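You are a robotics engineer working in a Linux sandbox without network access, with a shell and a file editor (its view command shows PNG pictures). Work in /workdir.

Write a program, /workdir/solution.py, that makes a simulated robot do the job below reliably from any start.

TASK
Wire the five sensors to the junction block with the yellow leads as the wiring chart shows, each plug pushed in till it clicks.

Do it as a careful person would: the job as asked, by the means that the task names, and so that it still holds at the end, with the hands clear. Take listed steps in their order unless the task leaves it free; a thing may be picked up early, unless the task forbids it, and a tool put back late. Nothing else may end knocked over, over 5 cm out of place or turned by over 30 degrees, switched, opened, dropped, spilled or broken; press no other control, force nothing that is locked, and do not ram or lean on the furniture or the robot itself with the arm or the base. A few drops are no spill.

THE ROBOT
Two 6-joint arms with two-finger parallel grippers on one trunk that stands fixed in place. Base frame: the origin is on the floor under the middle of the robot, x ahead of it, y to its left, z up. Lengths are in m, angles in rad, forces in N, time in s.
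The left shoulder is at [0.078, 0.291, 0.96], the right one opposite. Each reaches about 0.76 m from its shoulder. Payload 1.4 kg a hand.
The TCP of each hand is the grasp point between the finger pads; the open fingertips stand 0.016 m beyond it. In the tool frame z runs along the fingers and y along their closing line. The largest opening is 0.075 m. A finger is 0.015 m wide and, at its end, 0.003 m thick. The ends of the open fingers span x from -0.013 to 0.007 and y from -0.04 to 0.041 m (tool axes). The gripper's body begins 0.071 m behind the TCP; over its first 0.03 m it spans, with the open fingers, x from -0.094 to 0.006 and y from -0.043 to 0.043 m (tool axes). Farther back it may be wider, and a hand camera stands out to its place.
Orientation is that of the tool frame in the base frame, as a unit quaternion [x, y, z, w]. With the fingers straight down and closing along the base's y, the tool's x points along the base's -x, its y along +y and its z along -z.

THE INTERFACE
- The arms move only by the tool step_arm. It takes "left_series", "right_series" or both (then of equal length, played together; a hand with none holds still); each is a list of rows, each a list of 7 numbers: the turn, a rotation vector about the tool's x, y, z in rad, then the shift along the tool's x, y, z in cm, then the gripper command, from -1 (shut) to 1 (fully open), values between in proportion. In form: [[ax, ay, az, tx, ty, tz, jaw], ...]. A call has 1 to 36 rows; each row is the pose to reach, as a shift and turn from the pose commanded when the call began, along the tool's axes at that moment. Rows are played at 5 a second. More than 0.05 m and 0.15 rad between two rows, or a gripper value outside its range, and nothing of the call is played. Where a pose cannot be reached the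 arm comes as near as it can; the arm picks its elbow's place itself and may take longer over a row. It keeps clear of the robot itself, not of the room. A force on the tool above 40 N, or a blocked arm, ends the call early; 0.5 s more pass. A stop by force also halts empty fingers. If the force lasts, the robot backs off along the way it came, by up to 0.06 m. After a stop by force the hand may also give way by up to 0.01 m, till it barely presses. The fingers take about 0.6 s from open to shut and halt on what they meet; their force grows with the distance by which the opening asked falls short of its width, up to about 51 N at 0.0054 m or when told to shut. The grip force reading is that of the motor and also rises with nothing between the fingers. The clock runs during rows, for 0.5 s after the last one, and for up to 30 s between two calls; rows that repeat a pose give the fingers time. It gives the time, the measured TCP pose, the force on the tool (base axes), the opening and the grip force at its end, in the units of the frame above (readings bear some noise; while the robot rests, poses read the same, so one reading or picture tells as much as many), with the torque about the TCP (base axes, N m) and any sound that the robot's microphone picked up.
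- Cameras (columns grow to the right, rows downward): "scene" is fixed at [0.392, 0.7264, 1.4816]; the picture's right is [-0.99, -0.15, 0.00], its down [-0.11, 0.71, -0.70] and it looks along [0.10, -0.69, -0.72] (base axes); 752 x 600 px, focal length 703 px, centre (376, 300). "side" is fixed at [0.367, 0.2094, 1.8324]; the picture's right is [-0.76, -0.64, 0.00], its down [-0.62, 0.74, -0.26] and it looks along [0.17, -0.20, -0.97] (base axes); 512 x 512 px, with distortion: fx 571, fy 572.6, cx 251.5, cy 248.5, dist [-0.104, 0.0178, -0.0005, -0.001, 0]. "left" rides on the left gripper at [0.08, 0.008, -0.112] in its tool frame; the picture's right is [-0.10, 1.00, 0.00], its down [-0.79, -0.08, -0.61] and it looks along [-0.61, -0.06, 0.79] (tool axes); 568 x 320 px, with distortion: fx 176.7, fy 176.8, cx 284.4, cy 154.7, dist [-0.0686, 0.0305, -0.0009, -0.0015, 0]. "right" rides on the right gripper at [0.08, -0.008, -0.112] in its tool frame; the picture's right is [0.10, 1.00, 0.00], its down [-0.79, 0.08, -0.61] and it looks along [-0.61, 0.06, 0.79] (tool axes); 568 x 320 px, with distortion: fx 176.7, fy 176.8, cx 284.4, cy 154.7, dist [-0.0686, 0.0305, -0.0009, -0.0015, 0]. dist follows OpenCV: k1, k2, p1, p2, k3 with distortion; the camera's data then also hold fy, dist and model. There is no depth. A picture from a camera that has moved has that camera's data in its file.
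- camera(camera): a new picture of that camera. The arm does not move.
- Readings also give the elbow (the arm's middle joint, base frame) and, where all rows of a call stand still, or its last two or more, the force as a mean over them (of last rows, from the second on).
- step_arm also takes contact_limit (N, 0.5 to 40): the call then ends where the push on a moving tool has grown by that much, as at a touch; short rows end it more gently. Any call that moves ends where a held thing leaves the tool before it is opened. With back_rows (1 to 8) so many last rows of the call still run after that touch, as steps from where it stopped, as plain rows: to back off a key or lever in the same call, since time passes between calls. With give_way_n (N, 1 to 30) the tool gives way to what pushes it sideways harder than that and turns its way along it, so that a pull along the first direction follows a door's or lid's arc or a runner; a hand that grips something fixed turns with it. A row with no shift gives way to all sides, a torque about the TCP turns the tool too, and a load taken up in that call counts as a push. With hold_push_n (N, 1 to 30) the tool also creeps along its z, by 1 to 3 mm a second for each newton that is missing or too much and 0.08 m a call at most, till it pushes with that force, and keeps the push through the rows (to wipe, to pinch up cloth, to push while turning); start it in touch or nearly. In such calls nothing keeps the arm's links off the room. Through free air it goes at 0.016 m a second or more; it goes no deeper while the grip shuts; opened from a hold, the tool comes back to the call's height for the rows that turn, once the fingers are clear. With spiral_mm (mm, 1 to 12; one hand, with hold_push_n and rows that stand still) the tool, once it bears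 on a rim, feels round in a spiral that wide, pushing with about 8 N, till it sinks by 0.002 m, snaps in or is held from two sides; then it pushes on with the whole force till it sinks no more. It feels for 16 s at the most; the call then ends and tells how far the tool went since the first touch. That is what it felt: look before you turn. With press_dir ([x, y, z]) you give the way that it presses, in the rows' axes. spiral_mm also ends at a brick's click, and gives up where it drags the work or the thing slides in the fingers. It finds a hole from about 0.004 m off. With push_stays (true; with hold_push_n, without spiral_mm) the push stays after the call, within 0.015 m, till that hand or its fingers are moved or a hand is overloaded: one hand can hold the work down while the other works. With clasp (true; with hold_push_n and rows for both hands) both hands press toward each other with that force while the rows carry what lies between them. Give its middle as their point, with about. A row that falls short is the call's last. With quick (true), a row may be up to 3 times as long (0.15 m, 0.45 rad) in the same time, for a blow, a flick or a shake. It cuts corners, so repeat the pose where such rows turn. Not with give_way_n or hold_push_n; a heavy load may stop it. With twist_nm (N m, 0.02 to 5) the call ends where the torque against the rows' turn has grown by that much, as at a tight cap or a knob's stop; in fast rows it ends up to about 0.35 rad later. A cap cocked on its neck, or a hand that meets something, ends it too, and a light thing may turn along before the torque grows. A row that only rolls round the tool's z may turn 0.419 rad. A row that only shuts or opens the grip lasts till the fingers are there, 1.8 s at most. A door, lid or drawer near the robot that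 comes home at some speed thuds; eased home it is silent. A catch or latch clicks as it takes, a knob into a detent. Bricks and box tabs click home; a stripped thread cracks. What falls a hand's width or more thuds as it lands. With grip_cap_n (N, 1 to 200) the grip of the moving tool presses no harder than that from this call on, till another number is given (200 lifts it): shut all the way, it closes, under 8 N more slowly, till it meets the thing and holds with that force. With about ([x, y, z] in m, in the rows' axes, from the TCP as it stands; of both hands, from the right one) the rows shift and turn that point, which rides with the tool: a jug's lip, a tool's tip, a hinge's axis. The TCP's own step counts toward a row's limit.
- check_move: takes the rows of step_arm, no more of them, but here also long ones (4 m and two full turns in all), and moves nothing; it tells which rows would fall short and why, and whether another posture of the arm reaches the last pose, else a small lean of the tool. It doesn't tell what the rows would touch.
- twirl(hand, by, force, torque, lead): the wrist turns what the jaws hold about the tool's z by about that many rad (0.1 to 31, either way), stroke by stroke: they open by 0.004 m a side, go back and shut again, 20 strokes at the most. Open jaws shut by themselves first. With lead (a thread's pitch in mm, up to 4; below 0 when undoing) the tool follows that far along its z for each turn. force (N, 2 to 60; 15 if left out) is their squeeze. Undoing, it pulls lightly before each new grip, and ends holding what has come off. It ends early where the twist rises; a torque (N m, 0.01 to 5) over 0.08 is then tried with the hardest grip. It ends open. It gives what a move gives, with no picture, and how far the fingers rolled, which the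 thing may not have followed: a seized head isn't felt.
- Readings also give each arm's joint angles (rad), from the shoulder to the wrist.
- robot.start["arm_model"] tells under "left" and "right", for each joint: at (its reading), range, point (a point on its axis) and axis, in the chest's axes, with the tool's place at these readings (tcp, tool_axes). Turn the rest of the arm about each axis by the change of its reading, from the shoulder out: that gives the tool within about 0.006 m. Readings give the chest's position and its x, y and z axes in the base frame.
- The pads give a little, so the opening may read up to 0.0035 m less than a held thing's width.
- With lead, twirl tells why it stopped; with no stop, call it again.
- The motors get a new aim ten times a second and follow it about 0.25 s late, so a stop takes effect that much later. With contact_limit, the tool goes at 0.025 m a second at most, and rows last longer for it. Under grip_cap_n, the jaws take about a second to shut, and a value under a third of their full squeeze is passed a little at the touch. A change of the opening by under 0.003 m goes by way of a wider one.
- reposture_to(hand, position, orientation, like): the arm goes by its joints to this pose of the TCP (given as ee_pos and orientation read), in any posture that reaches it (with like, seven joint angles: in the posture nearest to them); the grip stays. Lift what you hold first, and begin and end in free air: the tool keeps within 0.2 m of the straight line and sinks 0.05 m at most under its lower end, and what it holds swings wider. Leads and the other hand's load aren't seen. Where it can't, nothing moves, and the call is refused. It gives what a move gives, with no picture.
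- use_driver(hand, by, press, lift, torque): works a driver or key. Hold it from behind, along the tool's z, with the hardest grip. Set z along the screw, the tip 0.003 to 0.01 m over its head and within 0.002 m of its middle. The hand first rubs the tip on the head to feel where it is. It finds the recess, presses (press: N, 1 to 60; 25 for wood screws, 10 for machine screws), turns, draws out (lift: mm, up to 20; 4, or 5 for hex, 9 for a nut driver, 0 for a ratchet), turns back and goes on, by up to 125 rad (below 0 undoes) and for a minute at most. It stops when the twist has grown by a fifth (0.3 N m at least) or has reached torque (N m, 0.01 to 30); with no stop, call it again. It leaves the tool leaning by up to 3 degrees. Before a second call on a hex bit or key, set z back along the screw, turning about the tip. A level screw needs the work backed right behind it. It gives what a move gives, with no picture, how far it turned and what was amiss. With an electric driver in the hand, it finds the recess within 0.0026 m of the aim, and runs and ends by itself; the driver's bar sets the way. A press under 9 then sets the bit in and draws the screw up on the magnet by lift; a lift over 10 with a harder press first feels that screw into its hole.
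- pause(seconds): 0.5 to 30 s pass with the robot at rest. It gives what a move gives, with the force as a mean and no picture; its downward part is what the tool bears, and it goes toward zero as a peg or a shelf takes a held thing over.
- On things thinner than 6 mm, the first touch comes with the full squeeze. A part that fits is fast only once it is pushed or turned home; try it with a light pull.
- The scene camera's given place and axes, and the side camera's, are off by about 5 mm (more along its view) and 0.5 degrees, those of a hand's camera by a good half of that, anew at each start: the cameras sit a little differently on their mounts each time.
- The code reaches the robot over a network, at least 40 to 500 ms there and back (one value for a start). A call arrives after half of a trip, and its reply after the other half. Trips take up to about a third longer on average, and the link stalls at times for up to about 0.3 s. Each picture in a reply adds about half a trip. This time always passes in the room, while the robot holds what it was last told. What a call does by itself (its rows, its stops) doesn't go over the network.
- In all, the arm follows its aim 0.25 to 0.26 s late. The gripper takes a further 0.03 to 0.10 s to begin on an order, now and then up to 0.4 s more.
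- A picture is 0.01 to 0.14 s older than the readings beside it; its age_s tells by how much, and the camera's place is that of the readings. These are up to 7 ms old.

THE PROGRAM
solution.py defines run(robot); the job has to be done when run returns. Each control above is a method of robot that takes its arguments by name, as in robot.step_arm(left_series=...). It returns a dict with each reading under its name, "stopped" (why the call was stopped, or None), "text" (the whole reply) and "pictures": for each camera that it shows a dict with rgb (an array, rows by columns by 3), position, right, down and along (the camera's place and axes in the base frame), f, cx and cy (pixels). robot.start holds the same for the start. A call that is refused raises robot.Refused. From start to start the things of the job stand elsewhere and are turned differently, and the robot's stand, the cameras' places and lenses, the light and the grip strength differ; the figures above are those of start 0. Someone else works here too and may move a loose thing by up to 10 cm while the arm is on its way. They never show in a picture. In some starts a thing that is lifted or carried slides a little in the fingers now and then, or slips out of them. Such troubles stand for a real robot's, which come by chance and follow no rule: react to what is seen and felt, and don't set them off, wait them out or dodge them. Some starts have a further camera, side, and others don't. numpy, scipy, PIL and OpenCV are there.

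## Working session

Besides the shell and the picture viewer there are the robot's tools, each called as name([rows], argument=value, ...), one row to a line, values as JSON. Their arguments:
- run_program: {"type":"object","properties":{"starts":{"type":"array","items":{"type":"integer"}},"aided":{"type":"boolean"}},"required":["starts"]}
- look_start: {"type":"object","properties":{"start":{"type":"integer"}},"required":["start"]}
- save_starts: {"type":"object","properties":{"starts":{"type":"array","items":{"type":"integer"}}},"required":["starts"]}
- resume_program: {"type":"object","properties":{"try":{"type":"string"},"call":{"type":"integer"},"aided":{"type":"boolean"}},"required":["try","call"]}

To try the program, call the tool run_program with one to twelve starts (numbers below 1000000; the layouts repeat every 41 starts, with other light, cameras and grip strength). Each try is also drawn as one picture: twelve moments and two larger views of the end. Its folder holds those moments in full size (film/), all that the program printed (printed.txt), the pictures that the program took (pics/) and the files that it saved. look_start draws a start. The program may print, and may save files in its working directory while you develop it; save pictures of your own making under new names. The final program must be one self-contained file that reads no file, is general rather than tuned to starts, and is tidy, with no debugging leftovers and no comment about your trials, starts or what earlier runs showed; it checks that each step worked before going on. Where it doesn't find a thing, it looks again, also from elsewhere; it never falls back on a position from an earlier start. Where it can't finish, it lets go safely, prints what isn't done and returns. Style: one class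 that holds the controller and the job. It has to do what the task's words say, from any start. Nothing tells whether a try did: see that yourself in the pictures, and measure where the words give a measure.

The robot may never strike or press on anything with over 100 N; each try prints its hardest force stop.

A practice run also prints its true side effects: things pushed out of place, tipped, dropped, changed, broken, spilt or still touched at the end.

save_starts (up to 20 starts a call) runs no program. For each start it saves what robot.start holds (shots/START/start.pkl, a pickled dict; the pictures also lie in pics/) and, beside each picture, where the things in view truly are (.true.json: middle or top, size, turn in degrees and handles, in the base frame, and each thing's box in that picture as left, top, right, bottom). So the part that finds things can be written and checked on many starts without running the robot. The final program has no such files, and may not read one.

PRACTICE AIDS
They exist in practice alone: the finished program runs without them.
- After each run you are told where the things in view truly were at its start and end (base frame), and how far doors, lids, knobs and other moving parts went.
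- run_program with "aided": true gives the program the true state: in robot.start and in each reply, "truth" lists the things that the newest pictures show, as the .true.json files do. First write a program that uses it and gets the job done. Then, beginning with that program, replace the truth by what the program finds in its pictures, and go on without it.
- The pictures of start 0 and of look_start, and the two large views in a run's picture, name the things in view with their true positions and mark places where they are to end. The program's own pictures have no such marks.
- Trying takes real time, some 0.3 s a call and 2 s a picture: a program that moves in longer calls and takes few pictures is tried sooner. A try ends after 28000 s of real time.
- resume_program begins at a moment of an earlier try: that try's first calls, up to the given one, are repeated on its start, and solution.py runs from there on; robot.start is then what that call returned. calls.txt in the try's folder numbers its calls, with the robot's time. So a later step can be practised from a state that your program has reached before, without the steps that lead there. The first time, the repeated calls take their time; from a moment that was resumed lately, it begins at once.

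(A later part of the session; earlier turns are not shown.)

```bash
cd /workdir && wc -l src/*.py && cat src/00_head.py src/10_kin.py src/15_clear.py
```

```text
   197 src/00_head.py
    95 src/10_kin.py
    76 src/15_clear.py
   208 src/20_move.py
   245 src/30_plate.py
    78 src/35_chart.py
   155 src/40_plug.py
    68 src/45_held.py
   378 src/50_hand.py
   141 src/60_survey.py
   204 src/65_free.py
   392 src/70_job.py
  2237 total
"""Wire five sensors to the junction block as the wiring chart shows."""
import contextlib
import functools
import itertools
from types import SimpleNamespace as Record

import cv2
import numpy as np
from scipy.optimize import least_squares, linear_sum_assignment
from scipy.spatial.transform import Rotation

HANDS = {"left": 1, "right": -1}
UP = np.array([0.0, 0.0, 1.0])
MM = 0.001

COLOURS = {"blue": (35, 90, 195), "red": (195, 35, 40), "purple": (135, 70, 185),
           "orange": (240, 120, 30), "green": (35, 135, 65), "yellow": (215, 205, 35),
           "white": (235, 235, 235), "dark": (50, 50, 53), "steel": (160, 165, 170),
           "wood": (175, 145, 105)}
YELLOW, WHITE, DARK, STEEL, WOOD = range(5, 10)

# The mounting plate in mm, from the mouth of the middle port: x away from the labels, y along it.
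# The sensors bear stripes of the first five colours. WALLS are spots on the far faces.
PORT_Y = (84, 42, 0, -42, -84)
SENSOR_Y = (305, 235, 165, -185, -275)
SENSOR_X, SENSOR_Z, PLATE_Z, TABLE_Z = 2, 8, -26, -32
SOCKETS = np.array([(0, y, 0) for y in PORT_Y] + [(SENSOR_X, y, SENSOR_Z) for y in SENSOR_Y]) * MM
PORTS, SENSORS = range(5), range(5, 10)
WALLS = np.array([(22.2, y, -23) for y in PORT_Y] + [(19.7, y, -19) for y in SENSOR_Y]) * MM
NAMES = [f"port {p + 1}" for p in PORTS] + [f"the {c} sensor" for c in list(COLOURS)[:YELLOW]]

# The chart in mm, from the middle of its foot: x to the right, y up the leaning card.
CARD, CARD_LEAN = np.array([(-210, 0, -150, 210, 300, 0)]) * MM, np.radians(30)
SQUARE_X, DIGIT_X, ROW_Y = -178, 136, (32, 75, 118, 161, 204)
DIGITS = (((-3, 8), (1, 12), (1, -12)),
          ((-6, 5), (-5, 10), (0, 12), (5, 10), (5, 5), (-5, -9), (-5, -12), (5, -12)),
          ((-6, 7), (-4, 11), (0, 12), (5, 10), (5, 4), (0, 1), (6, -2), (5, -10), (0, -12),
           (-5, -10), (-6, -5)),
          ((3, -12), (3, 12), (0, 12), (-7, -7), (7, -7)),
          ((5, 12), (-5, 12), (-5, 1), (0, 4), (6, 1), (5, -10), (0, -12), (-5, -10), (-6, -6)))

# A plug from its tip back, in mm: where each part begins and ends, its radius and its look.
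BLACK, METAL, CABLE = range(3)
PLUG = ((0, 10, 2.2, METAL), (10, 19, 6.3, METAL), (19, 40.5, 5.8, BLACK), (40.5, 51, 3.1, BLACK),
        (51, 59, 2, CABLE))
PLUG_RADIUS, PIN_RADIUS, CABLE_RADIUS, LEAD = 0.0065, 0.0022, 0.002, 0.504
PIN, WAIST, GRIP, TAIL = 0.010, 0.028, 0.033, 0.051

# The hand in its tool frame.
FINGER_APEX = np.array([0.006, 0.0387, 0.0145])
FINGER = np.array([(7, 0, 15), (-4, 0, 15), (7, 3, 15), (7, 0, -60), (7, 30, -50),
                   (-94, 0, -50)]) * MM
HOOKS = np.array([(0, 0, 0), (-90, 0, -100), (87, 0, -135)]) * MM
WRIST = np.array([-0.044, 0, -0.12])
AJAR, PINCH, CRUISE, HOIST = 0.022, 0.0075, 0.16, 0.6
LIGHT, GENTLE, FIRM = 3, 6, 200

# How a plug is pushed home: the force of each push, and how far the hand nods and rolls in it.
PUSHES = ((4, 0, 0), (9, 0, 0), (15, 0, 0), (16, 0.12, 0), (16, -0.12, 0), (17, 0, 0.1),
          (17, 0, -0.1), (20, 0, 0))

# The trunk and the arms' pedestals as boxes, from the chest.
TRUNK = np.array([(-0.2, -0.44, -0.2, 0.16, 0.44, -0.097), (0, 0.25, -0.2, 0.11, 0.35, 0.04),
                  (0, -0.35, -0.2, 0.11, -0.25, 0.04)])
JOINT_STIFFNESS = np.array([80, 80, 80, 12, 12, 12])
JOINT_LAG = np.array([0.005, 0.012, 0.009, 0.010, 0.009, 0.007])

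# What is calibrated for each arm, and the spread expected of it.
BASE, OFFSET, SAG, MOUNT, LOCAL = (slice(0, 3), slice(3, 9), slice(9, 13), slice(13, 19),
                                   slice(19, 25))
SPREAD = np.r_[[0.012] * 3, 0.015, 0.01, 0.015, 0.035, 0.025, 0.05, [0.008] * 4,
               [0.003] * 3, [0.007] * 3, [0.0012] * 3, [0.004] * 3]


def unit(v):
    v = np.asarray(v, float)
    return v / np.maximum(np.linalg.norm(v, axis=-1, keepdims=True), 1e-12)


def distance(a, b):
    return np.linalg.norm(np.subtract(a, b), axis=-1)


def turn(v):
    return Rotation.from_rotvec(v).as_matrix()


def pose(rotation, position):
    matrix = np.eye(4)
    matrix[:3, :3], matrix[:3, 3] = rotation, position
    return matrix


def axes(z, x):
    """The rotation with this z axis and its x axis nearest to x."""
    z = unit(z)
    x = unit(np.asarray(x, float) - np.dot(x, z) * z)
    return np.column_stack([x, np.cross(z, x), z])


def nudge(v):
    """A pose from a shift and a rotation vector."""
    return pose(turn(v[3:]), v[:3])


def between(a, b):
    """The shift and rotation vector that lead from pose a to pose b, in a's axes."""
    step = np.linalg.inv(a) @ b
    return np.r_[step[:3, 3], Rotation.from_matrix(step[:3, :3]).as_rotvec()]


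def apply(matrix, points):
    return np.asarray(points, float) @ matrix[:3, :3].T + matrix[:3, 3]


def shifted(matrix, by):
    return pose(matrix[:3, :3], matrix[:3, 3] + by)


def gap(points, boxes):
    """The distance of each point from each box (low corner, high corner); negative inside."""
    out = np.maximum(boxes[:, :3] - points[:, None], points[:, None] - boxes[:, 3:])
    return np.linalg.norm(np.maximum(out, 0), axis=2) + np.minimum(out.max(2), 0)


def project(view, points, place=None):
    """Pixels of world points; what lies behind the camera lands far outside the picture."""
    place = view.pose if place is None else place
    local = (np.asarray(points, float) - place[:3, 3]) @ place[:3, :3]
    depth = np.maximum(local[..., 2], 1e-5)
    x, y = np.clip(local[..., 0] / depth, -3, 3), np.clip(local[..., 1] / depth, -3, 3)
    k1, k2, p1, p2, k3 = view.dist
    r = x * x + y * y
    gain = 1 + r * (k1 + r * (k2 + r * k3))
    u = x * gain + 2 * p1 * x * y + p2 * (r + 2 * x * x)
    v = y * gain + p1 * (r + 2 * y * y) + 2 * p2 * x * y
    return np.stack([view.K[0, 0] * u + view.K[0, 2], view.K[1, 1] * v + view.K[1, 2]], -1)


def sight(view, pixels):
    """Unit directions of pixels in the world."""
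    pixels = np.asarray(pixels, float)
    flat = cv2.undistortPointsIter(pixels.reshape(-1, 1, 2), view.K, view.dist, None, None,
                                   (3, 30, 1e-8)).reshape(-1, 2)
    rays = np.c_[flat, np.ones(len(flat))] @ view.pose[:3, :3].T
    return unit(rays).reshape(pixels.shape[:-1] + (3,))


def at_height(view, pixels, z):
    rays, eye = sight(view, pixels), view.pose[:3, 3]
    return eye + rays * (z - eye[2]) / np.minimum(rays[..., 2:], -1e-3)


def sample(image, pixels, outside=0.0):
    """The image at a 2-D array of pixels."""
    pixels = np.clip(pixels, -10, 5000).astype(np.float32)
    return cv2.remap(image, pixels[..., 0], pixels[..., 1], cv2.INTER_LINEAR,
                     borderValue=(outside,) * 4)


def blur(image, sigma):
    return cv2.GaussianBlur(image, (0, 0), sigma)


def ramp(value, low, high):
    return np.clip((value - low) / (high - low), 0, 1)


class Wiring:
    """The controller of both arms and the wiring job."""

    def __init__(self, robot):
        self.robot = robot
        self.reading = dict(robot.start)
        self.links = {hand: self.measure_links(hand) for hand in HANDS}
        self.error = {hand: np.zeros(len(SPREAD)) for hand in HANDS}
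        self.doubt = {hand: np.diag(SPREAD ** 2) for hand in HANDS}
        self.aim = {hand: self.joints(hand) for hand in HANDS}
        self.load = {hand: np.zeros(6) for hand in HANDS}
        self.pull = {hand: np.zeros(6) for hand in HANDS}
        self.sounds = []
        self.fixed_at = dict(self.aim)
        self.jaw = {hand: 0.075 for hand in HANDS}
        self.pattern = self.plug_pattern()
        self.plate = None
        self.table = None
        self.chart = None
        self.chart_home = None
        self.chart_place = None
        self.cameras = {}
        self.empty = {}
        self.wiring = {}
        self.seated = set()
        self.tugged = set()
        self.handled = np.zeros(3)
        self.wall_misses = np.zeros(len(WALLS))
        self.layout = None

    # ---------------------------------------------------------------- kinematics

    def measure_links(self, hand):
        """Link lengths and joint ranges, from the arm model turned to a square posture."""
        model = self.robot.start["arm_model"][hand]
        square = np.array([0, 0, 0, np.pi / 2, 0, np.pi / 2, 0])
        chain, points, ranges = pose(np.eye(3), self.robot.start["chest position"]), [], []
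        for joint, along in zip((0, 1, 3, 4, 5, 6), (2, 1, 1, 1, 2, 0)):
            point = apply(chain, model["point"][joint])
            axis = chain[:3, :3] @ unit(model["axis"][joint])
            rotation = turn(axis * (square[joint] - model["at"][joint]))
            chain = pose(rotation, point - rotation @ point) @ chain
            points.append(point)
            ranges.append(np.sort(np.sign(axis[along]) * (model["range"][joint] - square[joint])))
        ranges[-1] = ranges[-1] + (0.05, -0.05)  # The arm strays near the ends of its last joint.
        fore, tcp = points[3] - points[2], apply(chain, model["tcp"])
        return Record(foot=np.r_[points[0][:2], points[1][2]], shoulder=(points[1] - points[0])[0],
                      upper=(points[2] - points[1])[2], fore=np.hypot(fore[0], fore[2]),
                      bend=np.arctan2(fore[0], fore[2]), wrist=(points[4] - points[3])[0],
                      tool=np.array([points[5][2] - tcp[2], 0, tcp[0] - points[4][0]]),
                      ranges=np.array(ranges))

    def forward(self, hand, q):
        arm = self.links[hand]
        fore, pitch = q[1] + q[2] + arm.bend, q[1] + q[2] + q[3]
        reach = (arm.shoulder + arm.upper * np.sin(q[1]) + arm.fore * np.sin(fore)
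                 + arm.wrist * np.cos(pitch))
        height = arm.upper * np.cos(q[1]) + arm.fore * np.cos(fore) - arm.wrist * np.sin(pitch)
        a, b, c, d, e = turn([[0, 0, q[0]], [0, pitch, 0], [0, 0, q[4]], [q[5], 0, 0],
                              [0, np.pi / 2, 0]])
        rotation = a @ b @ c @ d @ e
        return pose(rotation, arm.foot + a @ [reach, 0, height] + rotation @ arm.tool)

    def inverse(self, hand, tool):
        """Joint angles for a pose; beyond reach the elbow's angle leaves its range."""
        arm = self.links[hand]
        centre = apply(tool, -arm.tool) - arm.foot
        swing = np.arctan2(centre[1], centre[0])
        m = turn([0, 0, -swing]) @ tool[:3, :3]
        pitch = np.arctan2(-m[2, 2], m[0, 2])
        reach = np.hypot(centre[0], centre[1]) - arm.shoulder - arm.wrist * np.cos(pitch)
        height = centre[2] + arm.wrist * np.sin(pitch)
        cosine = (reach ** 2 + height ** 2 - arm.upper ** 2 - arm.fore ** 2) / (
            2 * arm.upper * arm.fore)
        elbow = np.arccos(max(cosine, -1)) if cosine <= 1 else 1 - cosine
        lean = np.arctan2(reach, height) - np.arctan2(arm.fore * np.sin(elbow),
                                                      arm.upper + arm.fore * np.cos(elbow))
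        return np.array([swing, lean, elbow - arm.bend, pitch - lean - elbow + arm.bend,
                         np.arcsin(np.clip(m[1, 2], -1, 1)), np.arctan2(m[1, 0], m[1, 1])])

    def jacobian(self, hand, q, point):
        """How a point of the tool moves with each joint."""
        here = apply(self.forward(hand, q), point)
        return np.array([apply(self.forward(hand, q + 1e-5 * step), point) - here
                         for step in np.eye(6)]).T / 1e-5

    def margin(self, hand, q):
        """How far (rad) a posture is from the joints' ends and from a straight elbow."""
        arm = self.links[hand]
        return min((q - arm.ranges[:, 0]).min(), (arm.ranges[:, 1] - q).min(),
                   (q[2] + arm.bend - 0.2) / 2)

    def read_pose(self, hand):
        return pose(Rotation.from_quat(self.reading[hand + "_orientation"]).as_matrix(),
                    self.reading[hand + "_ee_pos"])

    def joints(self, hand):
        return self.inverse(hand, self.read_pose(hand))

    @staticmethod
    def joint_error(q, error):
        pitch = q[1] + q[2] + q[3]
        load = [2 * np.sin(q[1]) - 1, np.cos(q[1] + q[2]) - 1, np.cos(pitch),
                np.sin(pitch) * np.sin(q[4])]
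        return error[OFFSET] + np.r_[0, error[SAG] * load, 0]

    def kinship(self, hand, q):
        """How much of the error seen at the last camera fix still holds in posture q."""
        return np.exp(-np.linalg.norm(q - self.fixed_at[hand]) / 0.8)

    def tool(self, hand, q=None, error=None):
        """Where the tool truly is when the joints read q."""
        q = self.joints(hand) if q is None else q
        error = self.error[hand] if error is None else error
        arm = shifted(self.forward(hand, q + self.joint_error(q, error)), error[BASE])
        return arm @ nudge(error[LOCAL] * self.kinship(hand, q))

    def posture(self, hand, tool):
        """The joint readings at which the tool truly has this pose."""
        error = self.error[hand]
        tool = shifted(tool, -error[BASE])
        q = self.inverse(hand, tool) - error[OFFSET]
        tool = tool @ nudge(-error[LOCAL] * self.kinship(hand, q))
        return self.inverse(hand, tool) - self.joint_error(q, error)

    # ----------------------------------------------------------------- clearance

    @staticmethod
    def fittings():
        """The plate, the block and the sensors as boxes in the plate's frame."""
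        return np.array([(-55, -340, TABLE_Z, 35, 350, PLATE_Z), (-40, -110, TABLE_Z, 22, 110, 0)]
                        + [(-38, y - 25, TABLE_Z, 20, y + 25, SENSOR_Z) for y in SENSOR_Y]) * MM

    def obstacles(self):
        """The block, the sensors and the seated plugs as boxes in the plate's frame."""
        return np.vstack([self.fittings()[1:]] + [
            np.tile(SOCKETS[s], 2) + np.array([-5, -5, 0, 5, 5, 40]) * MM for s in self.seated])

    def on_plate(self, points):
        return apply(np.linalg.inv(self.plate), points)

    def ground(self, points):
        """The height of the table or the plate under each of these points."""
        low, high = self.fittings()[0].reshape(2, 3)
        points = self.on_plate(points)
        above_plate = ((points > low) & (points < high))[..., :2].all(-1)
        return self.table + (PLATE_Z - TABLE_Z) * MM * above_plate

    @staticmethod
    def hand_balls(opening):
        """Balls that cover the fingers, the gripper and the camera: centres and radii."""
        balls = [(-44, 0, z, 33) for z in (-120, -150, -180, -205)]
        balls += [(87, 0, -125, 17), (55, 0, -132, 8), (20, 0, -138, 8)]
        for side in (1, -1):
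            balls += [(x, 30 * side, -86, 17) for x in (-80, -44, -8)]
            for t in np.linspace(0.1, 1, 6):
                y = side * (opening / MM / 2 + 1.5 + 18 * t)
                balls += [(5 - 3 * t, y, 14 - 60 * t, 2 + 6 * t),
                          (-2 - 84 * t, y, 14 - 68 * t, 2 + 6 * t)]
        balls = np.array(balls) * MM
        return balls[:, :3], balls[:, 3]

    def room(self, hand, tool, push=None, point=None):
        """The hand's clearance (m) in a pose, where 0.1 rad to a joint's end counts as 1 cm."""
        aim = self.posture(hand, tool)
        if self.margin(hand, aim) < 0:
            return 0.1 * self.margin(hand, aim)
        room = 0.1 * self.margin(hand, aim)
        if push is not None:
            aim = aim + self.strain(hand, aim, push, point)
        centres, radii = self.hand_balls(AJAR)
        balls, chest = apply(tool, centres), self.robot.start["chest position"]
        boxes = [*self.obstacles(), (-1, -1, -1, 1, 1, TABLE_Z * MM - 0.008),
                 (-0.1, -1, -1, 1, -0.5, 0.08)]
        gaps = [gap(self.on_plate(balls), np.array(boxes)), gap(balls - chest, TRUNK),
                gap(apply(self.forward(hand, aim), centres) - chest, TRUNK)]
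        if self.chart is not None:
            gaps.append(gap(apply(np.linalg.inv(self.chart), balls), CARD) - 0.012)
        return min(room, 0.1 * self.margin(hand, aim), (np.hstack(gaps).min(1) - radii).min())

    def tangle(self, tool, more=()):
        """How many of a hand's fingertips, heel and camera are among the finished leads' loops.

        The sensors in more count as wired already.
        """
        wired = [s for s in SENSORS if s in more or {s, self.wiring.get(s)} <= self.seated]
        spans = [np.sort(SOCKETS[[s, self.wiring[s]], 1]) for s in wired]
        loops = [(-0.02, low - 0.02, -1, 0.12, high + 0.02, 0.07) for low, high in spans]
        gaps = gap(self.on_plate(apply(tool, HOOKS)), np.reshape(loops, (-1, 6)))
        return ramp(gaps.min(1, initial=1), 0.05, 0).sum()

    def nearest_posture(self, hand, tool):
        """A posture within the joints' ranges that has the tool at or near this pose."""
        arm = self.links[hand]
        for _ in range(30):
            q = self.posture(hand, tool)
            if q[2] + arm.bend > 0.3:
                break
            tool = shifted(tool, 0.005 * unit((arm.foot - tool[:3, 3]) * [1, 1, 0]))
        return np.clip(q, arm.ranges[:, 0] + 0.03, arm.ranges[:, 1] - 0.03)
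```

```bash
cd /workdir && cat src/20_move.py src/30_plate.py
```

```text
    # -------------------------------------------------------------------- motion

    def note(self, reply):
        self.reading = reply
        self.sounds += str(reply.get("heard", "")).replace(",", " ").split()
        return reply

    def force(self, hand):
        return np.array(self.reading.get(hand + "_mean force",
                                         self.reading[hand + "_contact_force"]))

    def rows(self, hand, origin, postures):
        origin = self.forward(hand, origin)
        moves = [between(origin, self.forward(hand, q)) for q in postures]
        return {hand + "_series": [np.r_[m[3:], 100 * m[:3], self.jaw[hand] / 0.0375 - 1].tolist()
                                   for m in moves]}

    def relax(self, hand):
        """Command the arm to be where it is, so that its command is known again."""
        here = self.read_pose(hand)
        self.aim[hand] = self.joints(hand)
        self.load[hand] = self.pull[hand] = np.zeros(6)
        for away in (0, 0.005, 0.015):
            goal = shifted(here, [away, 0, away])
            try:
                self.note(self.robot.reposture_to(
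                    hand=hand, position=goal[:3, 3].tolist(),
                    orientation=Rotation.from_matrix(goal[:3, :3]).as_quat().tolist(),
                    like=list(self.reading[hand + "_joint angles"])))
            except self.robot.Refused:
                continue
            self.aim[hand] = self.inverse(hand, goal)
            return

    def play(self, hand, postures, **options):
        """Command these postures in turn, in steps short enough; True if all were played."""
        path = [self.aim[hand]]
        for goal in postures:
            start = path[-1]
            for count in itertools.count(1):
                steps = [start + (goal - start) * k / count for k in range(count + 1)]
                tools = [self.forward(hand, q) for q in steps]
                moves = np.array([between(a, b) for a, b in zip(tools, tools[1:])])
                if (np.linalg.norm(moves.reshape(-1, 2, 3), axis=2) < (0.04, 0.14)).all():
                    break
            path += steps[1:]
        for first in range(0, len(path) - 1, 36):
            part = path[first:first + 37]
            reply = self.note(self.robot.step_arm(**self.rows(hand, part[0], part[1:]), **options))
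            self.aim[hand] = part[-1]
            if reply["stopped"] or "out of reach" in reply["text"]:
                for stopped in HANDS if reply["stopped"] else [hand]:
                    self.relax(stopped)
                return False
        return True

    def set_jaw(self, hand, opening, rows=2, **options):
        self.jaw[hand] = opening
        return self.play(hand, [self.aim[hand]] * rows, **options)

    @staticmethod
    def lag(q):
        """How far each joint trails its command through friction."""
        return JOINT_LAG * [1, 0.55 + 1.1 * max(np.sin(q[1]), 0), 1, 1, 1, 1]

    def strain(self, hand, q, push, point):
        """How far the commands must lead the soft joints for a point of the tool to push so."""
        return self.jacobian(hand, q, point).T @ push / JOINT_STIFFNESS

    def glide(self, hand, goal, step=0.02, push=(0, 0, 0), point=(0, 0, 0), urge=2.0, **options):
        """Take the tool along a straight line, at its end pushing with a point of it.

        Each joint's command leads by its friction; a joint that fell short before leads by more,
        up to urge times as much.
        """
        q = self.joints(hand)
        start = self.tool(hand)
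        move = between(start, goal)
        before = self.load[hand]
        after = self.pull[hand] + self.strain(hand, self.posture(hand, goal), push, point)
        count = int(np.ceil(max(np.linalg.norm(move[:3]) / step, np.linalg.norm(move[3:]) / 0.1,
                                np.abs(after - before).max() / 0.015, 1)))
        lead, path = self.aim[hand] - q - before, []
        for k in range(1, count + 1):
            ahead = self.posture(hand, start @ nudge(move * k / count))
            way, lag = np.sign(ahead - q), self.lag(ahead)
            share = ramp(np.abs(ahead - q) * count, 0.0005, 0.002)
            lead = np.clip(lead + share * (way * np.maximum(way * lead, 0.7 * lag) - lead),
                           -urge * lag, urge * lag)
            path.append(ahead + lead + before + (after - before) * k / count)
            q = ahead
        self.load[hand] = after
        return self.play(hand, path + path[-1:], **options)

    def settle(self, hand, goal, point, within, tries=4):
        """Close in on a pose until a point of the tool is within these x, y, z bounds of it.

        With a plug in the hand, what the joints trail by beyond their friction is the pull of
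        its cable, and is made up for.
        """
        for _ in range(tries):
            if (np.abs(apply(goal, point) - apply(self.tool(hand), point)) < within).all():
                break
            if self.holds_plug(hand):
                lag = self.lag(self.joints(hand))
                lead = self.aim[hand] - self.joints(hand) - self.load[hand]
                pull = self.pull[hand] + lead - np.clip(lead, -1.5 * lag, 1.5 * lag)
                self.load[hand] = self.pull[hand] = np.clip(pull, -7 * lag, 7 * lag)
            self.glide(hand, goal, 0.008)

    def route(self, hand, goal, height):
        """Postures up to this height over the plate, across, and down."""
        first, last = self.joints(hand), self.nearest_posture(hand, goal)
        if self.parked(hand):
            first[0] = 0.6 * HANDS[hand]
        ends = np.array([self.tool(hand, first)[:3, 3], goal[:3, 3]])
        tops = np.c_[ends[:, :2], np.maximum(ends[:, 2], self.plate[2, 3] + height)]
        count = int(max(np.linalg.norm(tops[1] - tops[0]) / 0.035,
                        np.abs(last - first).max() / 0.12)) + 2
        rise, fall = ((tops - ends)[:, 2] / 0.035 + 2).astype(int)
        stations = [(0, p) for p in np.linspace(ends[0], tops[0], rise)[1:-1]]
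        stations += zip(np.linspace(0, 1, count), np.linspace(*tops, count))
        stations += [(1, p) for p in np.linspace(tops[1], ends[1], fall)[1:-1]]
        path = []
        for share, place in stations:
            rotation = self.tool(hand, first + share * (last - first))[:3, :3]
            path.append(self.nearest_posture(hand, pose(rotation, place)))
        return path + [last]

    def feel(self, hand, tools):
        """Go through these poses in short steps; False as soon as something tugs at the hand."""
        for tool in tools:
            first, last = self.aim[hand], self.nearest_posture(hand, tool)
            way = distance(*(apply(self.forward(hand, q), HOOKS) for q in (first, last))).max()
            for q in np.linspace(first, last, int(way / 0.02) + 2)[1:]:
                self.play(hand, [q])
                lever = self.tool(hand)[:3, 3] - self.links[hand].foot
                if np.linalg.norm(np.cross(lever, self.force(hand))) > 2.8:
                    self.tugged |= self.seated
                    return False
        return True

    def get_clear(self, hand, toward):
        """Raise the hand higher than the loops reach, and a little toward a place.

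        Where a loop tugs at its heel or at its camera, the hand tips that down to shed it. A loop
        that stays lies between the fingers: then the hand lets go again, and this gives False.
        """
        self.p('CLEAR', round(self.tangle(self.tool(hand)), 1))  #DEV
        start, nod, jaw = self.tool(hand), 0, self.jaw[hand]
        aside = (toward - start[:3, 3]) * [1, 1, 0]
        aside *= 0.1 / max(np.linalg.norm(aside), 0.1)
        tools = rising = [shifted(start, (self.table + height - start[2, 3]) * UP + share * aside)
                          for height, share in ((0.14, 0), (0.19, 0.3), (0.25, 1))]
        for _ in range(6):
            if self.feel(hand, tools):
                break
            if nod and self.jaw[hand] < AJAR:
                self.p('TRAPPED'); [self.look(c, tag='trapped') for c in self.cameras]  #DEV
                self.play(hand, self.route(hand, start, -np.inf))
                self.set_jaw(hand, AJAR)
                tools, nod = rising, 0
                continue
            tool = self.tool(hand)
            wrist, side = apply(tool, WRIST) - 0.03 * UP, tool[:3, 1]
            at_heel = side @ self.reading[hand + "_ft_torque"] > -0.05 * self.force(hand)[2]
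            nod = -nod or (1.2 if at_heel else -1.2)
            self.p('SHED', nod, self.on_plate(tool[:3, 3]), self.force(hand), self.reading[hand + '_ft_torque']); [self.look(c, tag='caught') for c in self.cameras]  #DEV
            rotation = turn(nod * side) @ axes(-UP, np.cross(UP, side))
            tipped = pose(rotation, wrist - rotation @ WRIST)
            self.play(hand, [self.nearest_posture(hand, shifted(tool, -0.02 * UP))])
            tools = [shifted(tipped, max(self.table + height - wrist[2], 0) * UP)
                     for height in (0.22, 0.32, 0.42)]
        return self.jaw[hand] == jaw

    def travel(self, hand, goal, height=CRUISE, onward=()):
        """Take the hand to a pose, and on to these postures; True if it got there.

        Where the finished leads' loops stand, it goes straight down, and up by feel.
        """
        self.load[hand] = self.pull[hand] = np.zeros(6)
        leaves, enters = (tool[2, 3] < self.table + 0.08 and self.tangle(tool) > 0
                          for tool in (self.tool(hand), goal))
        if leaves and not self.get_clear(hand, goal[:3, 3]):
            return False
        path = self.route(hand, goal, max(height, CRUISE) if leaves or enters else height)
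        path += onward
        arrived = self.play(hand, path + path[-1:])
        if not arrived:
            self.tugged |= self.seated
        return arrived

    def parked(self, hand):
        return HANDS[hand] * self.joints(hand)[0] > 1.5

    def park(self, hand):
        """Swing an arm out to its side, clear of the other arm and of the cameras' views."""
        ahead, aside = (np.array([HANDS[hand] * swing, -0.1, 0.15, 1.35, 0, 0])
                        for swing in (0.6, 1.75))
        if self.plate is None:
            self.play(hand, [ahead, aside])
        elif not self.parked(hand):
            self.travel(hand, self.tool(hand, ahead), 0.2, [aside])

    def park_both(self):
        for hand in HANDS:
            self.park(hand)

    # -------------------------------------------------- cameras and the mounting plate

    def view_of(self, name, picture):
        rotation = np.column_stack([picture["right"], picture["down"], picture["along"]])
        view = Record(name=name, rgb=np.asarray(picture["rgb"], np.float32), fixed=False,
                      pose=pose(Rotation.from_matrix(rotation).as_matrix(), picture["position"]),
                      K=np.array([[picture["f"], 0, picture["cx"]],
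                                  [0, picture.get("fy", picture["f"]), picture["cy"]], [0, 0, 1]]),
                      dist=np.array(picture.get("dist", np.zeros(5)), float))
        if name in HANDS:
            view.q, view.opening = self.joints(name), self.reading[name + "_opening"]
            view.mount = np.linalg.inv(self.read_pose(name)) @ view.pose
            view.pose = self.eye(view)
        view.pose = self.cameras.get(name, view.pose)
        return view

    def eye(self, view, error=None):
        """Where a hand's camera truly was."""
        error = self.error[view.name] if error is None else error
        return self.tool(view.name, view.q, error) @ view.mount @ nudge(error[MOUNT])

    def look(self, name, fix=True):
        """A new picture; a hand's picture also corrects that arm's calibration."""
        view = self.view_of(name, self.robot.camera(camera=name)["pictures"][name])
        if name in HANDS and fix:
            self.fix_hand(view)
        return view

    def plate_edges(self):
        """Points on the plate's colour edges: place, outward normal, both colours, weight."""
        rows = []

        def edge(a, b, z, normal, inner, outer, weight, count):
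            for t in (np.arange(count) + 0.5) / count:
                x, y = np.add(a, np.subtract(b, a) * t)
                rows.append([x * MM, y * MM, z * MM, *normal, 0, inner, outer, weight])

        for y, s in itertools.product(PORT_Y, (1, -1)):
            edge((-33.4, y + 12.3 * s), (-16.8, y + 12.3 * s), 0, (0, s), WHITE, YELLOW, 1, 5)
            edge((-34.35, y + 6 * s), (-34.35, y + 11.5 * s), 0, (-1, 0), WHITE, YELLOW, 1, 2)
            edge((-15.75, y + 6 * s), (-15.75, y + 11.5 * s), 0, (1, 0), WHITE, YELLOW, 1, 3)
        for stripe, y in enumerate(SENSOR_Y):
            edge((-34.85, y - 21), (-34.85, y + 21), SENSOR_Z, (-1, 0), WHITE, DARK, 0.7, 8)
            edge((-20.25, y - 21), (-20.25, y + 21), SENSOR_Z, (1, 0), WHITE, stripe, 1, 8)
            edge((-12.2, y - 21), (-12.2, y + 21), SENSOR_Z, (1, 0), stripe, DARK, 1, 8)
            for s in (1, -1):
                side = y + 23.35 * s
                edge((-18.8, side), (-13.7, side), SENSOR_Z, (0, s), stripe, DARK, 1, 3)
                edge((-33.4, side), (-21.8, side), SENSOR_Z, (0, s), WHITE, DARK, 0.7, 3)
        edge((20.2, -105), (20.2, 105), -1, (1, 0), YELLOW, STEEL, 0.7, 30)
        edge((-54.5, -330), (-54.5, 340), TABLE_Z + 4, (-1, 0), STEEL, WOOD, 0.2, 40)
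        rows = np.array(rows)
        return Record(points=rows[:, :3], normals=rows[:, 3:6], inner=rows[:, 6].astype(int),
                      outer=rows[:, 7].astype(int), weight=rows[:, 8])

    def plate_patches(self):
        """Points inside the plate's coloured areas, and their colours."""
        rows = []
        for y, s in itertools.product(PORT_Y, (1, -1)):
            rows += [(x, y + 9 * s, 0, WHITE) for x in (-31, -25, -20)]
            rows += [(x, y + d * s, 0, YELLOW) for x, d in ((-25, 17), (-11, 12), (15, 6), (2, 16))]
        for (stripe, y), d in itertools.product(enumerate(SENSOR_Y), range(-18, 19, 9)):
            rows += [(x, y + d, SENSOR_Z, colour) for x, colour in
                     ((-15.5, stripe), (-17, stripe), (-22.5, WHITE), (-9, DARK))]
        rows = np.array(rows)
        return rows[:, :3] * MM, rows[:, 3].astype(int)

    @staticmethod
    def colour_maps(rgb):
        """How much each pixel looks like each colour up to DARK."""
        value = rgb.max(2)
        tint, level = (rgb + 8) / (value[..., None] + 8), value / np.percentile(value, 75)
        maps = []
        for index, colour in enumerate(list(COLOURS.values())[:DARK]):
            gap = (tint - np.add(colour, 8) / (max(colour) + 8)) ** 2
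            gap = gap @ (1, 1, 0.3 if index == YELLOW else 1)
            floor = 0.55 if index == WHITE else 0.2
            maps.append(np.exp(-gap / (0.03 if index >= YELLOW else 0.05))
                        * ramp(level, floor, floor + 0.25))
        return np.array(maps + [ramp(level, 0.65, 0.45)], np.float32)

    def match_colours(self, view, doubt):
        """The camera correction, drawn from its doubt, that best lays the plate on its colours."""
        points, colours = self.plate_patches()
        points = apply(np.linalg.inv(view.pose) @ self.plate, points)
        maps = np.pad(self.colour_maps(view.rgb) - 0.25, ((0, 0), (1, 1), (1, 1)))
        root, random = np.linalg.cholesky(doubt), np.random.default_rng(0)
        draws = np.vstack([np.zeros(6), 1.3 * random.normal(size=(2500, 6))])
        for stage, sigma in enumerate((3, 2, 1.5, 1)):
            soft = np.array([blur(m, sigma) for m in maps])
            soft[:, [0, -1]] = soft[:, :, [0, -1]] = 0
            moves = draws @ root.T
            local = (points - moves[:, None, :3]) @ turn(moves[:, 3:])
            u, v = np.moveaxis(np.round(project(view, local, np.eye(4))).astype(int) + 1, -1, 0)
            score = soft[colours, v.clip(0, soft.shape[1] - 1), u.clip(0, soft.shape[2] - 1)]
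            best = draws[np.argsort(0.3 * (draws ** 2).sum(1) - score.sum(1))[:20]]
            draws = np.vstack([best, np.repeat(best, 50, 0)
                               + 0.35 * 0.7 ** stage * random.normal(size=(1000, 6))])
        return root @ best[0]

    def match_edges(self, view, place, edges, reach):
        """Seek each edge point along its normal: points, pixels, normals, weights, total weight."""
        points = apply(self.plate, edges.points)
        outward = edges.normals @ self.plate[:3, :3].T * MM
        pixels = project(view, points, place)
        along = project(view, points + np.cross(outward, UP), place) - pixels
        normals = unit(along[:, ::-1] * (1, -1))
        scale = (normals * (project(view, points + outward, place) - pixels)).sum(1)
        normals *= np.sign(scale)[:, None]
        steps = np.arange(-reach - 2, reach + 2.01, 0.5)
        profile = sample(view.rgb, pixels[:, None] + steps[:, None] * normals[:, None])
        palette = np.array(list(COLOURS.values()), float)
        inner, outer = palette[edges.inner], palette[edges.outer]
        contrast = np.linalg.norm(inner - outer, axis=1)[:, None]
        wanted = np.hstack([inner, outer])[:, None]
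        seen = np.concatenate([profile[:, :-6], profile[:, 6:]], 2)
        gain = (seen * wanted).sum(2) / (wanted ** 2).sum(2)
        misfit = np.linalg.norm(seen - gain[..., None] * wanted, axis=2) / (gain * contrast + 1)
        slope = ((profile[:, 1:-5] - profile[:, 5:-1]) * (inner - outer)[:, None]).sum(2)
        slope /= contrast ** 2
        before, here, after, misfit = slope[:, :-2], slope[:, 1:-1], slope[:, 2:], misfit[:, 1:-1]
        merit = np.where((here >= before) & (here > after) & (misfit < 0.45) & (here > 0.15),
                         here * (0.7 - misfit), -1)
        best = np.arange(len(merit)), merit.argmax(1)
        offset = steps[4:-4][best[1]] + 0.25 * (before - after)[best] / np.minimum(
            (before - 2 * here + after)[best], -1e-6)
        weight = (edges.weight * ramp(np.abs(scale), 0.15, 0.7)
                  * ramp(np.linalg.norm(along, axis=1), 0, 1)
                  * ((pixels > 4) & (pixels < np.array(view.rgb.shape[1::-1]) - 5)).all(1))
        found = (merit[best] > 0) & (weight > 0)
        pixels = pixels + offset[:, None] * normals
        return points[found], pixels[found], normals[found], weight[found], weight.sum()

    def register(self, view, doubt):
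        """The camera correction that fits the plate, with its remaining doubt; None if unsure."""
        move, edges = self.match_colours(view, doubt), self.plate_edges()
        whiten = np.linalg.inv(np.linalg.cholesky(doubt))
        for reach in (5, 3, 2, 1.5):
            points, pixels, normals, weight, total = self.match_edges(
                view, view.pose @ nudge(move), edges, reach)

            def miss(v):
                return ((project(view, points, view.pose @ nudge(v)) - pixels) * normals).sum(1)

            def cost(v):
                r = miss(v) / (0.3 * reach)
                return np.r_[np.sign(r) * np.sqrt(np.log1p(r * r)) * weight, whiten @ v]

            fit = least_squares(cost, move, x_scale=np.sqrt(np.diag(doubt)), max_nfev=25)
            move = fit.x
        support = weight[np.abs(miss(move)) < 0.7].sum()
        view.support = support, total
        if support < max(30, 0.45 * total):
            return None
        return move, np.linalg.inv(fit.jac.T @ fit.jac)

    def fix_hand(self, view):
        """Update an arm's calibration from how its camera sees the plate."""
        hand = view.name
        error, keep = self.error[hand], np.ones(len(SPREAD))
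        keep[LOCAL] = 0.97 * self.kinship(hand, view.q)
        error *= keep
        doubt = self.doubt[hand] * np.outer(keep, keep) + np.diag((1 - keep ** 2) * SPREAD ** 2)
        self.fixed_at[hand], self.doubt[hand] = view.q, doubt
        view.pose = self.eye(view)
        slope = np.array([between(view.pose, self.eye(view, error + 1e-5 * step)) / 1e-5
                          for step in np.eye(len(SPREAD))]).T
        before = slope @ doubt @ slope.T
        found = self.register(view, before)
        if found:
            gain = doubt @ slope.T @ np.linalg.inv(before)
            error += gain @ found[0]
            doubt += gain @ (found[1] - before) @ gain.T
            view.pose, view.fixed = self.eye(view), True

    def fix_height(self, view, seen, known):
        """Correct a hand's height by a known place on the table; where the view then shows it."""
        ray = unit(seen - view.pose[:3, 3])
        slide = ray * (ray @ (known - seen))
        self.error[view.name][LOCAL][:3] -= slide[2] * self.tool(view.name)[2, :3]
        return seen + slide * [1, 1, 0]

    def fix_fingers(self, views):
        """Calibrate a camera's mount from the open fingertips, dark in all of these views."""
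        view, hand = views[-1], views[-1].name
        error, doubt = self.error[hand], self.doubt[hand]
        bright = np.max([v.rgb.max(2) / np.percentile(v.rgb.max(2), 75) for v in views], 0)

        def tips(e):
            return project(view, FINGER_APEX * [[1, 1, 1], [1, -1, 1]],
                           view.mount @ nudge(e[MOUNT])).ravel()

        grid = np.stack(np.meshgrid(np.arange(-14, 14.1, 0.25), np.arange(-14, 24.1, 0.25)), -1)
        seen = []
        for guess in tips(error).reshape(2, 2):
            patch = sample(bright.astype(np.float32), guess + grid)
            dark = patch < 0.5 * np.percentile(patch, 5) + 0.5 * min(np.percentile(patch, 70), 1.1)
            _, labels, stats, _ = cv2.connectedComponentsWithStats(dark.astype(np.uint8))
            if len(stats) < 2:
                return False
            finger = grid[labels == 1 + stats[1:, cv2.CC_STAT_AREA].argmax()]
            top = finger[:, 1].min()
            seen += [guess[0] + finger[finger[:, 1] < top + 1.3, 0].mean(), guess[1] + top]
        miss = seen - tips(error)
        if np.abs(miss).max() > 13 or np.abs(miss[:2] - miss[2:]).max() > 7:
            return False
        slope = np.array([(tips(error + 1e-5 * step) - tips(error)) / 1e-5
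                          for step in np.eye(len(SPREAD))]).T
        gain = doubt @ slope.T @ np.linalg.inv(slope @ doubt @ slope.T + 0.4 ** 2 * np.eye(4))
        error += gain @ miss
        doubt -= gain @ slope @ doubt
        return True

    def find_plate(self, view):
        """Seek the level plate anywhere before the robot; True if this view shows it."""
        cell, (points, colours) = 0.004, self.plate_patches()
        xs, ys = np.arange(0.05, 0.95, cell), np.arange(-0.8, 0.8, cell)
        maps, best = self.colour_maps(view.rgb), (0,)
        maps[:YELLOW] = maps[:YELLOW].max(0)
        for z in np.arange(0.65, 0.9, 0.02):
            pixels = project(view, np.stack(np.meshgrid(xs, ys, [z], indexing="ij"), -1)[:, :, 0])
            flat = np.pad([blur(sample(m, pixels), 0.8) for m in maps], ((0,), (90,), (90,)))
            for yaw in np.arange(-0.3, 0.31, 0.025):
                cells = np.round(points @ turn(yaw * UP).T / cell).astype(int) + 90
                score = sum(flat[c, i:i + len(xs), j:j + len(ys)]
                            for c, (i, j, _) in zip(colours, cells))
                i, j = np.unravel_index(score.argmax(), score.shape)
                best = max(best, (score[i, j], xs[i], ys[j], z, yaw))
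        if best[0] < 0.15 * len(points):
            return False
        self.plate = pose(turn(best[4] * UP), best[1:4])
        slope = np.array([between(view.pose, self.plate @ nudge(1e-5 * step)
                                  @ np.linalg.inv(self.plate) @ view.pose) / 1e-5
                          for step in np.eye(6)]).T
        tilt = 0.05 if view.name in HANDS else 0.0003
        spread = np.diag([0.006, 0.015, 0.015, tilt, tilt, 0.02]) ** 2
        found = self.register(view, slope @ spread @ slope.T)
        if not found:
            self.plate = None
            return False
        self.plate = view.pose @ np.linalg.inv(view.pose @ nudge(found[0])) @ self.plate
        self.plate = pose(axes(UP, self.plate[:3, 0]), self.plate[:3, 3])
        self.table = self.plate[2, 3] + TABLE_Z * MM
        return True
```

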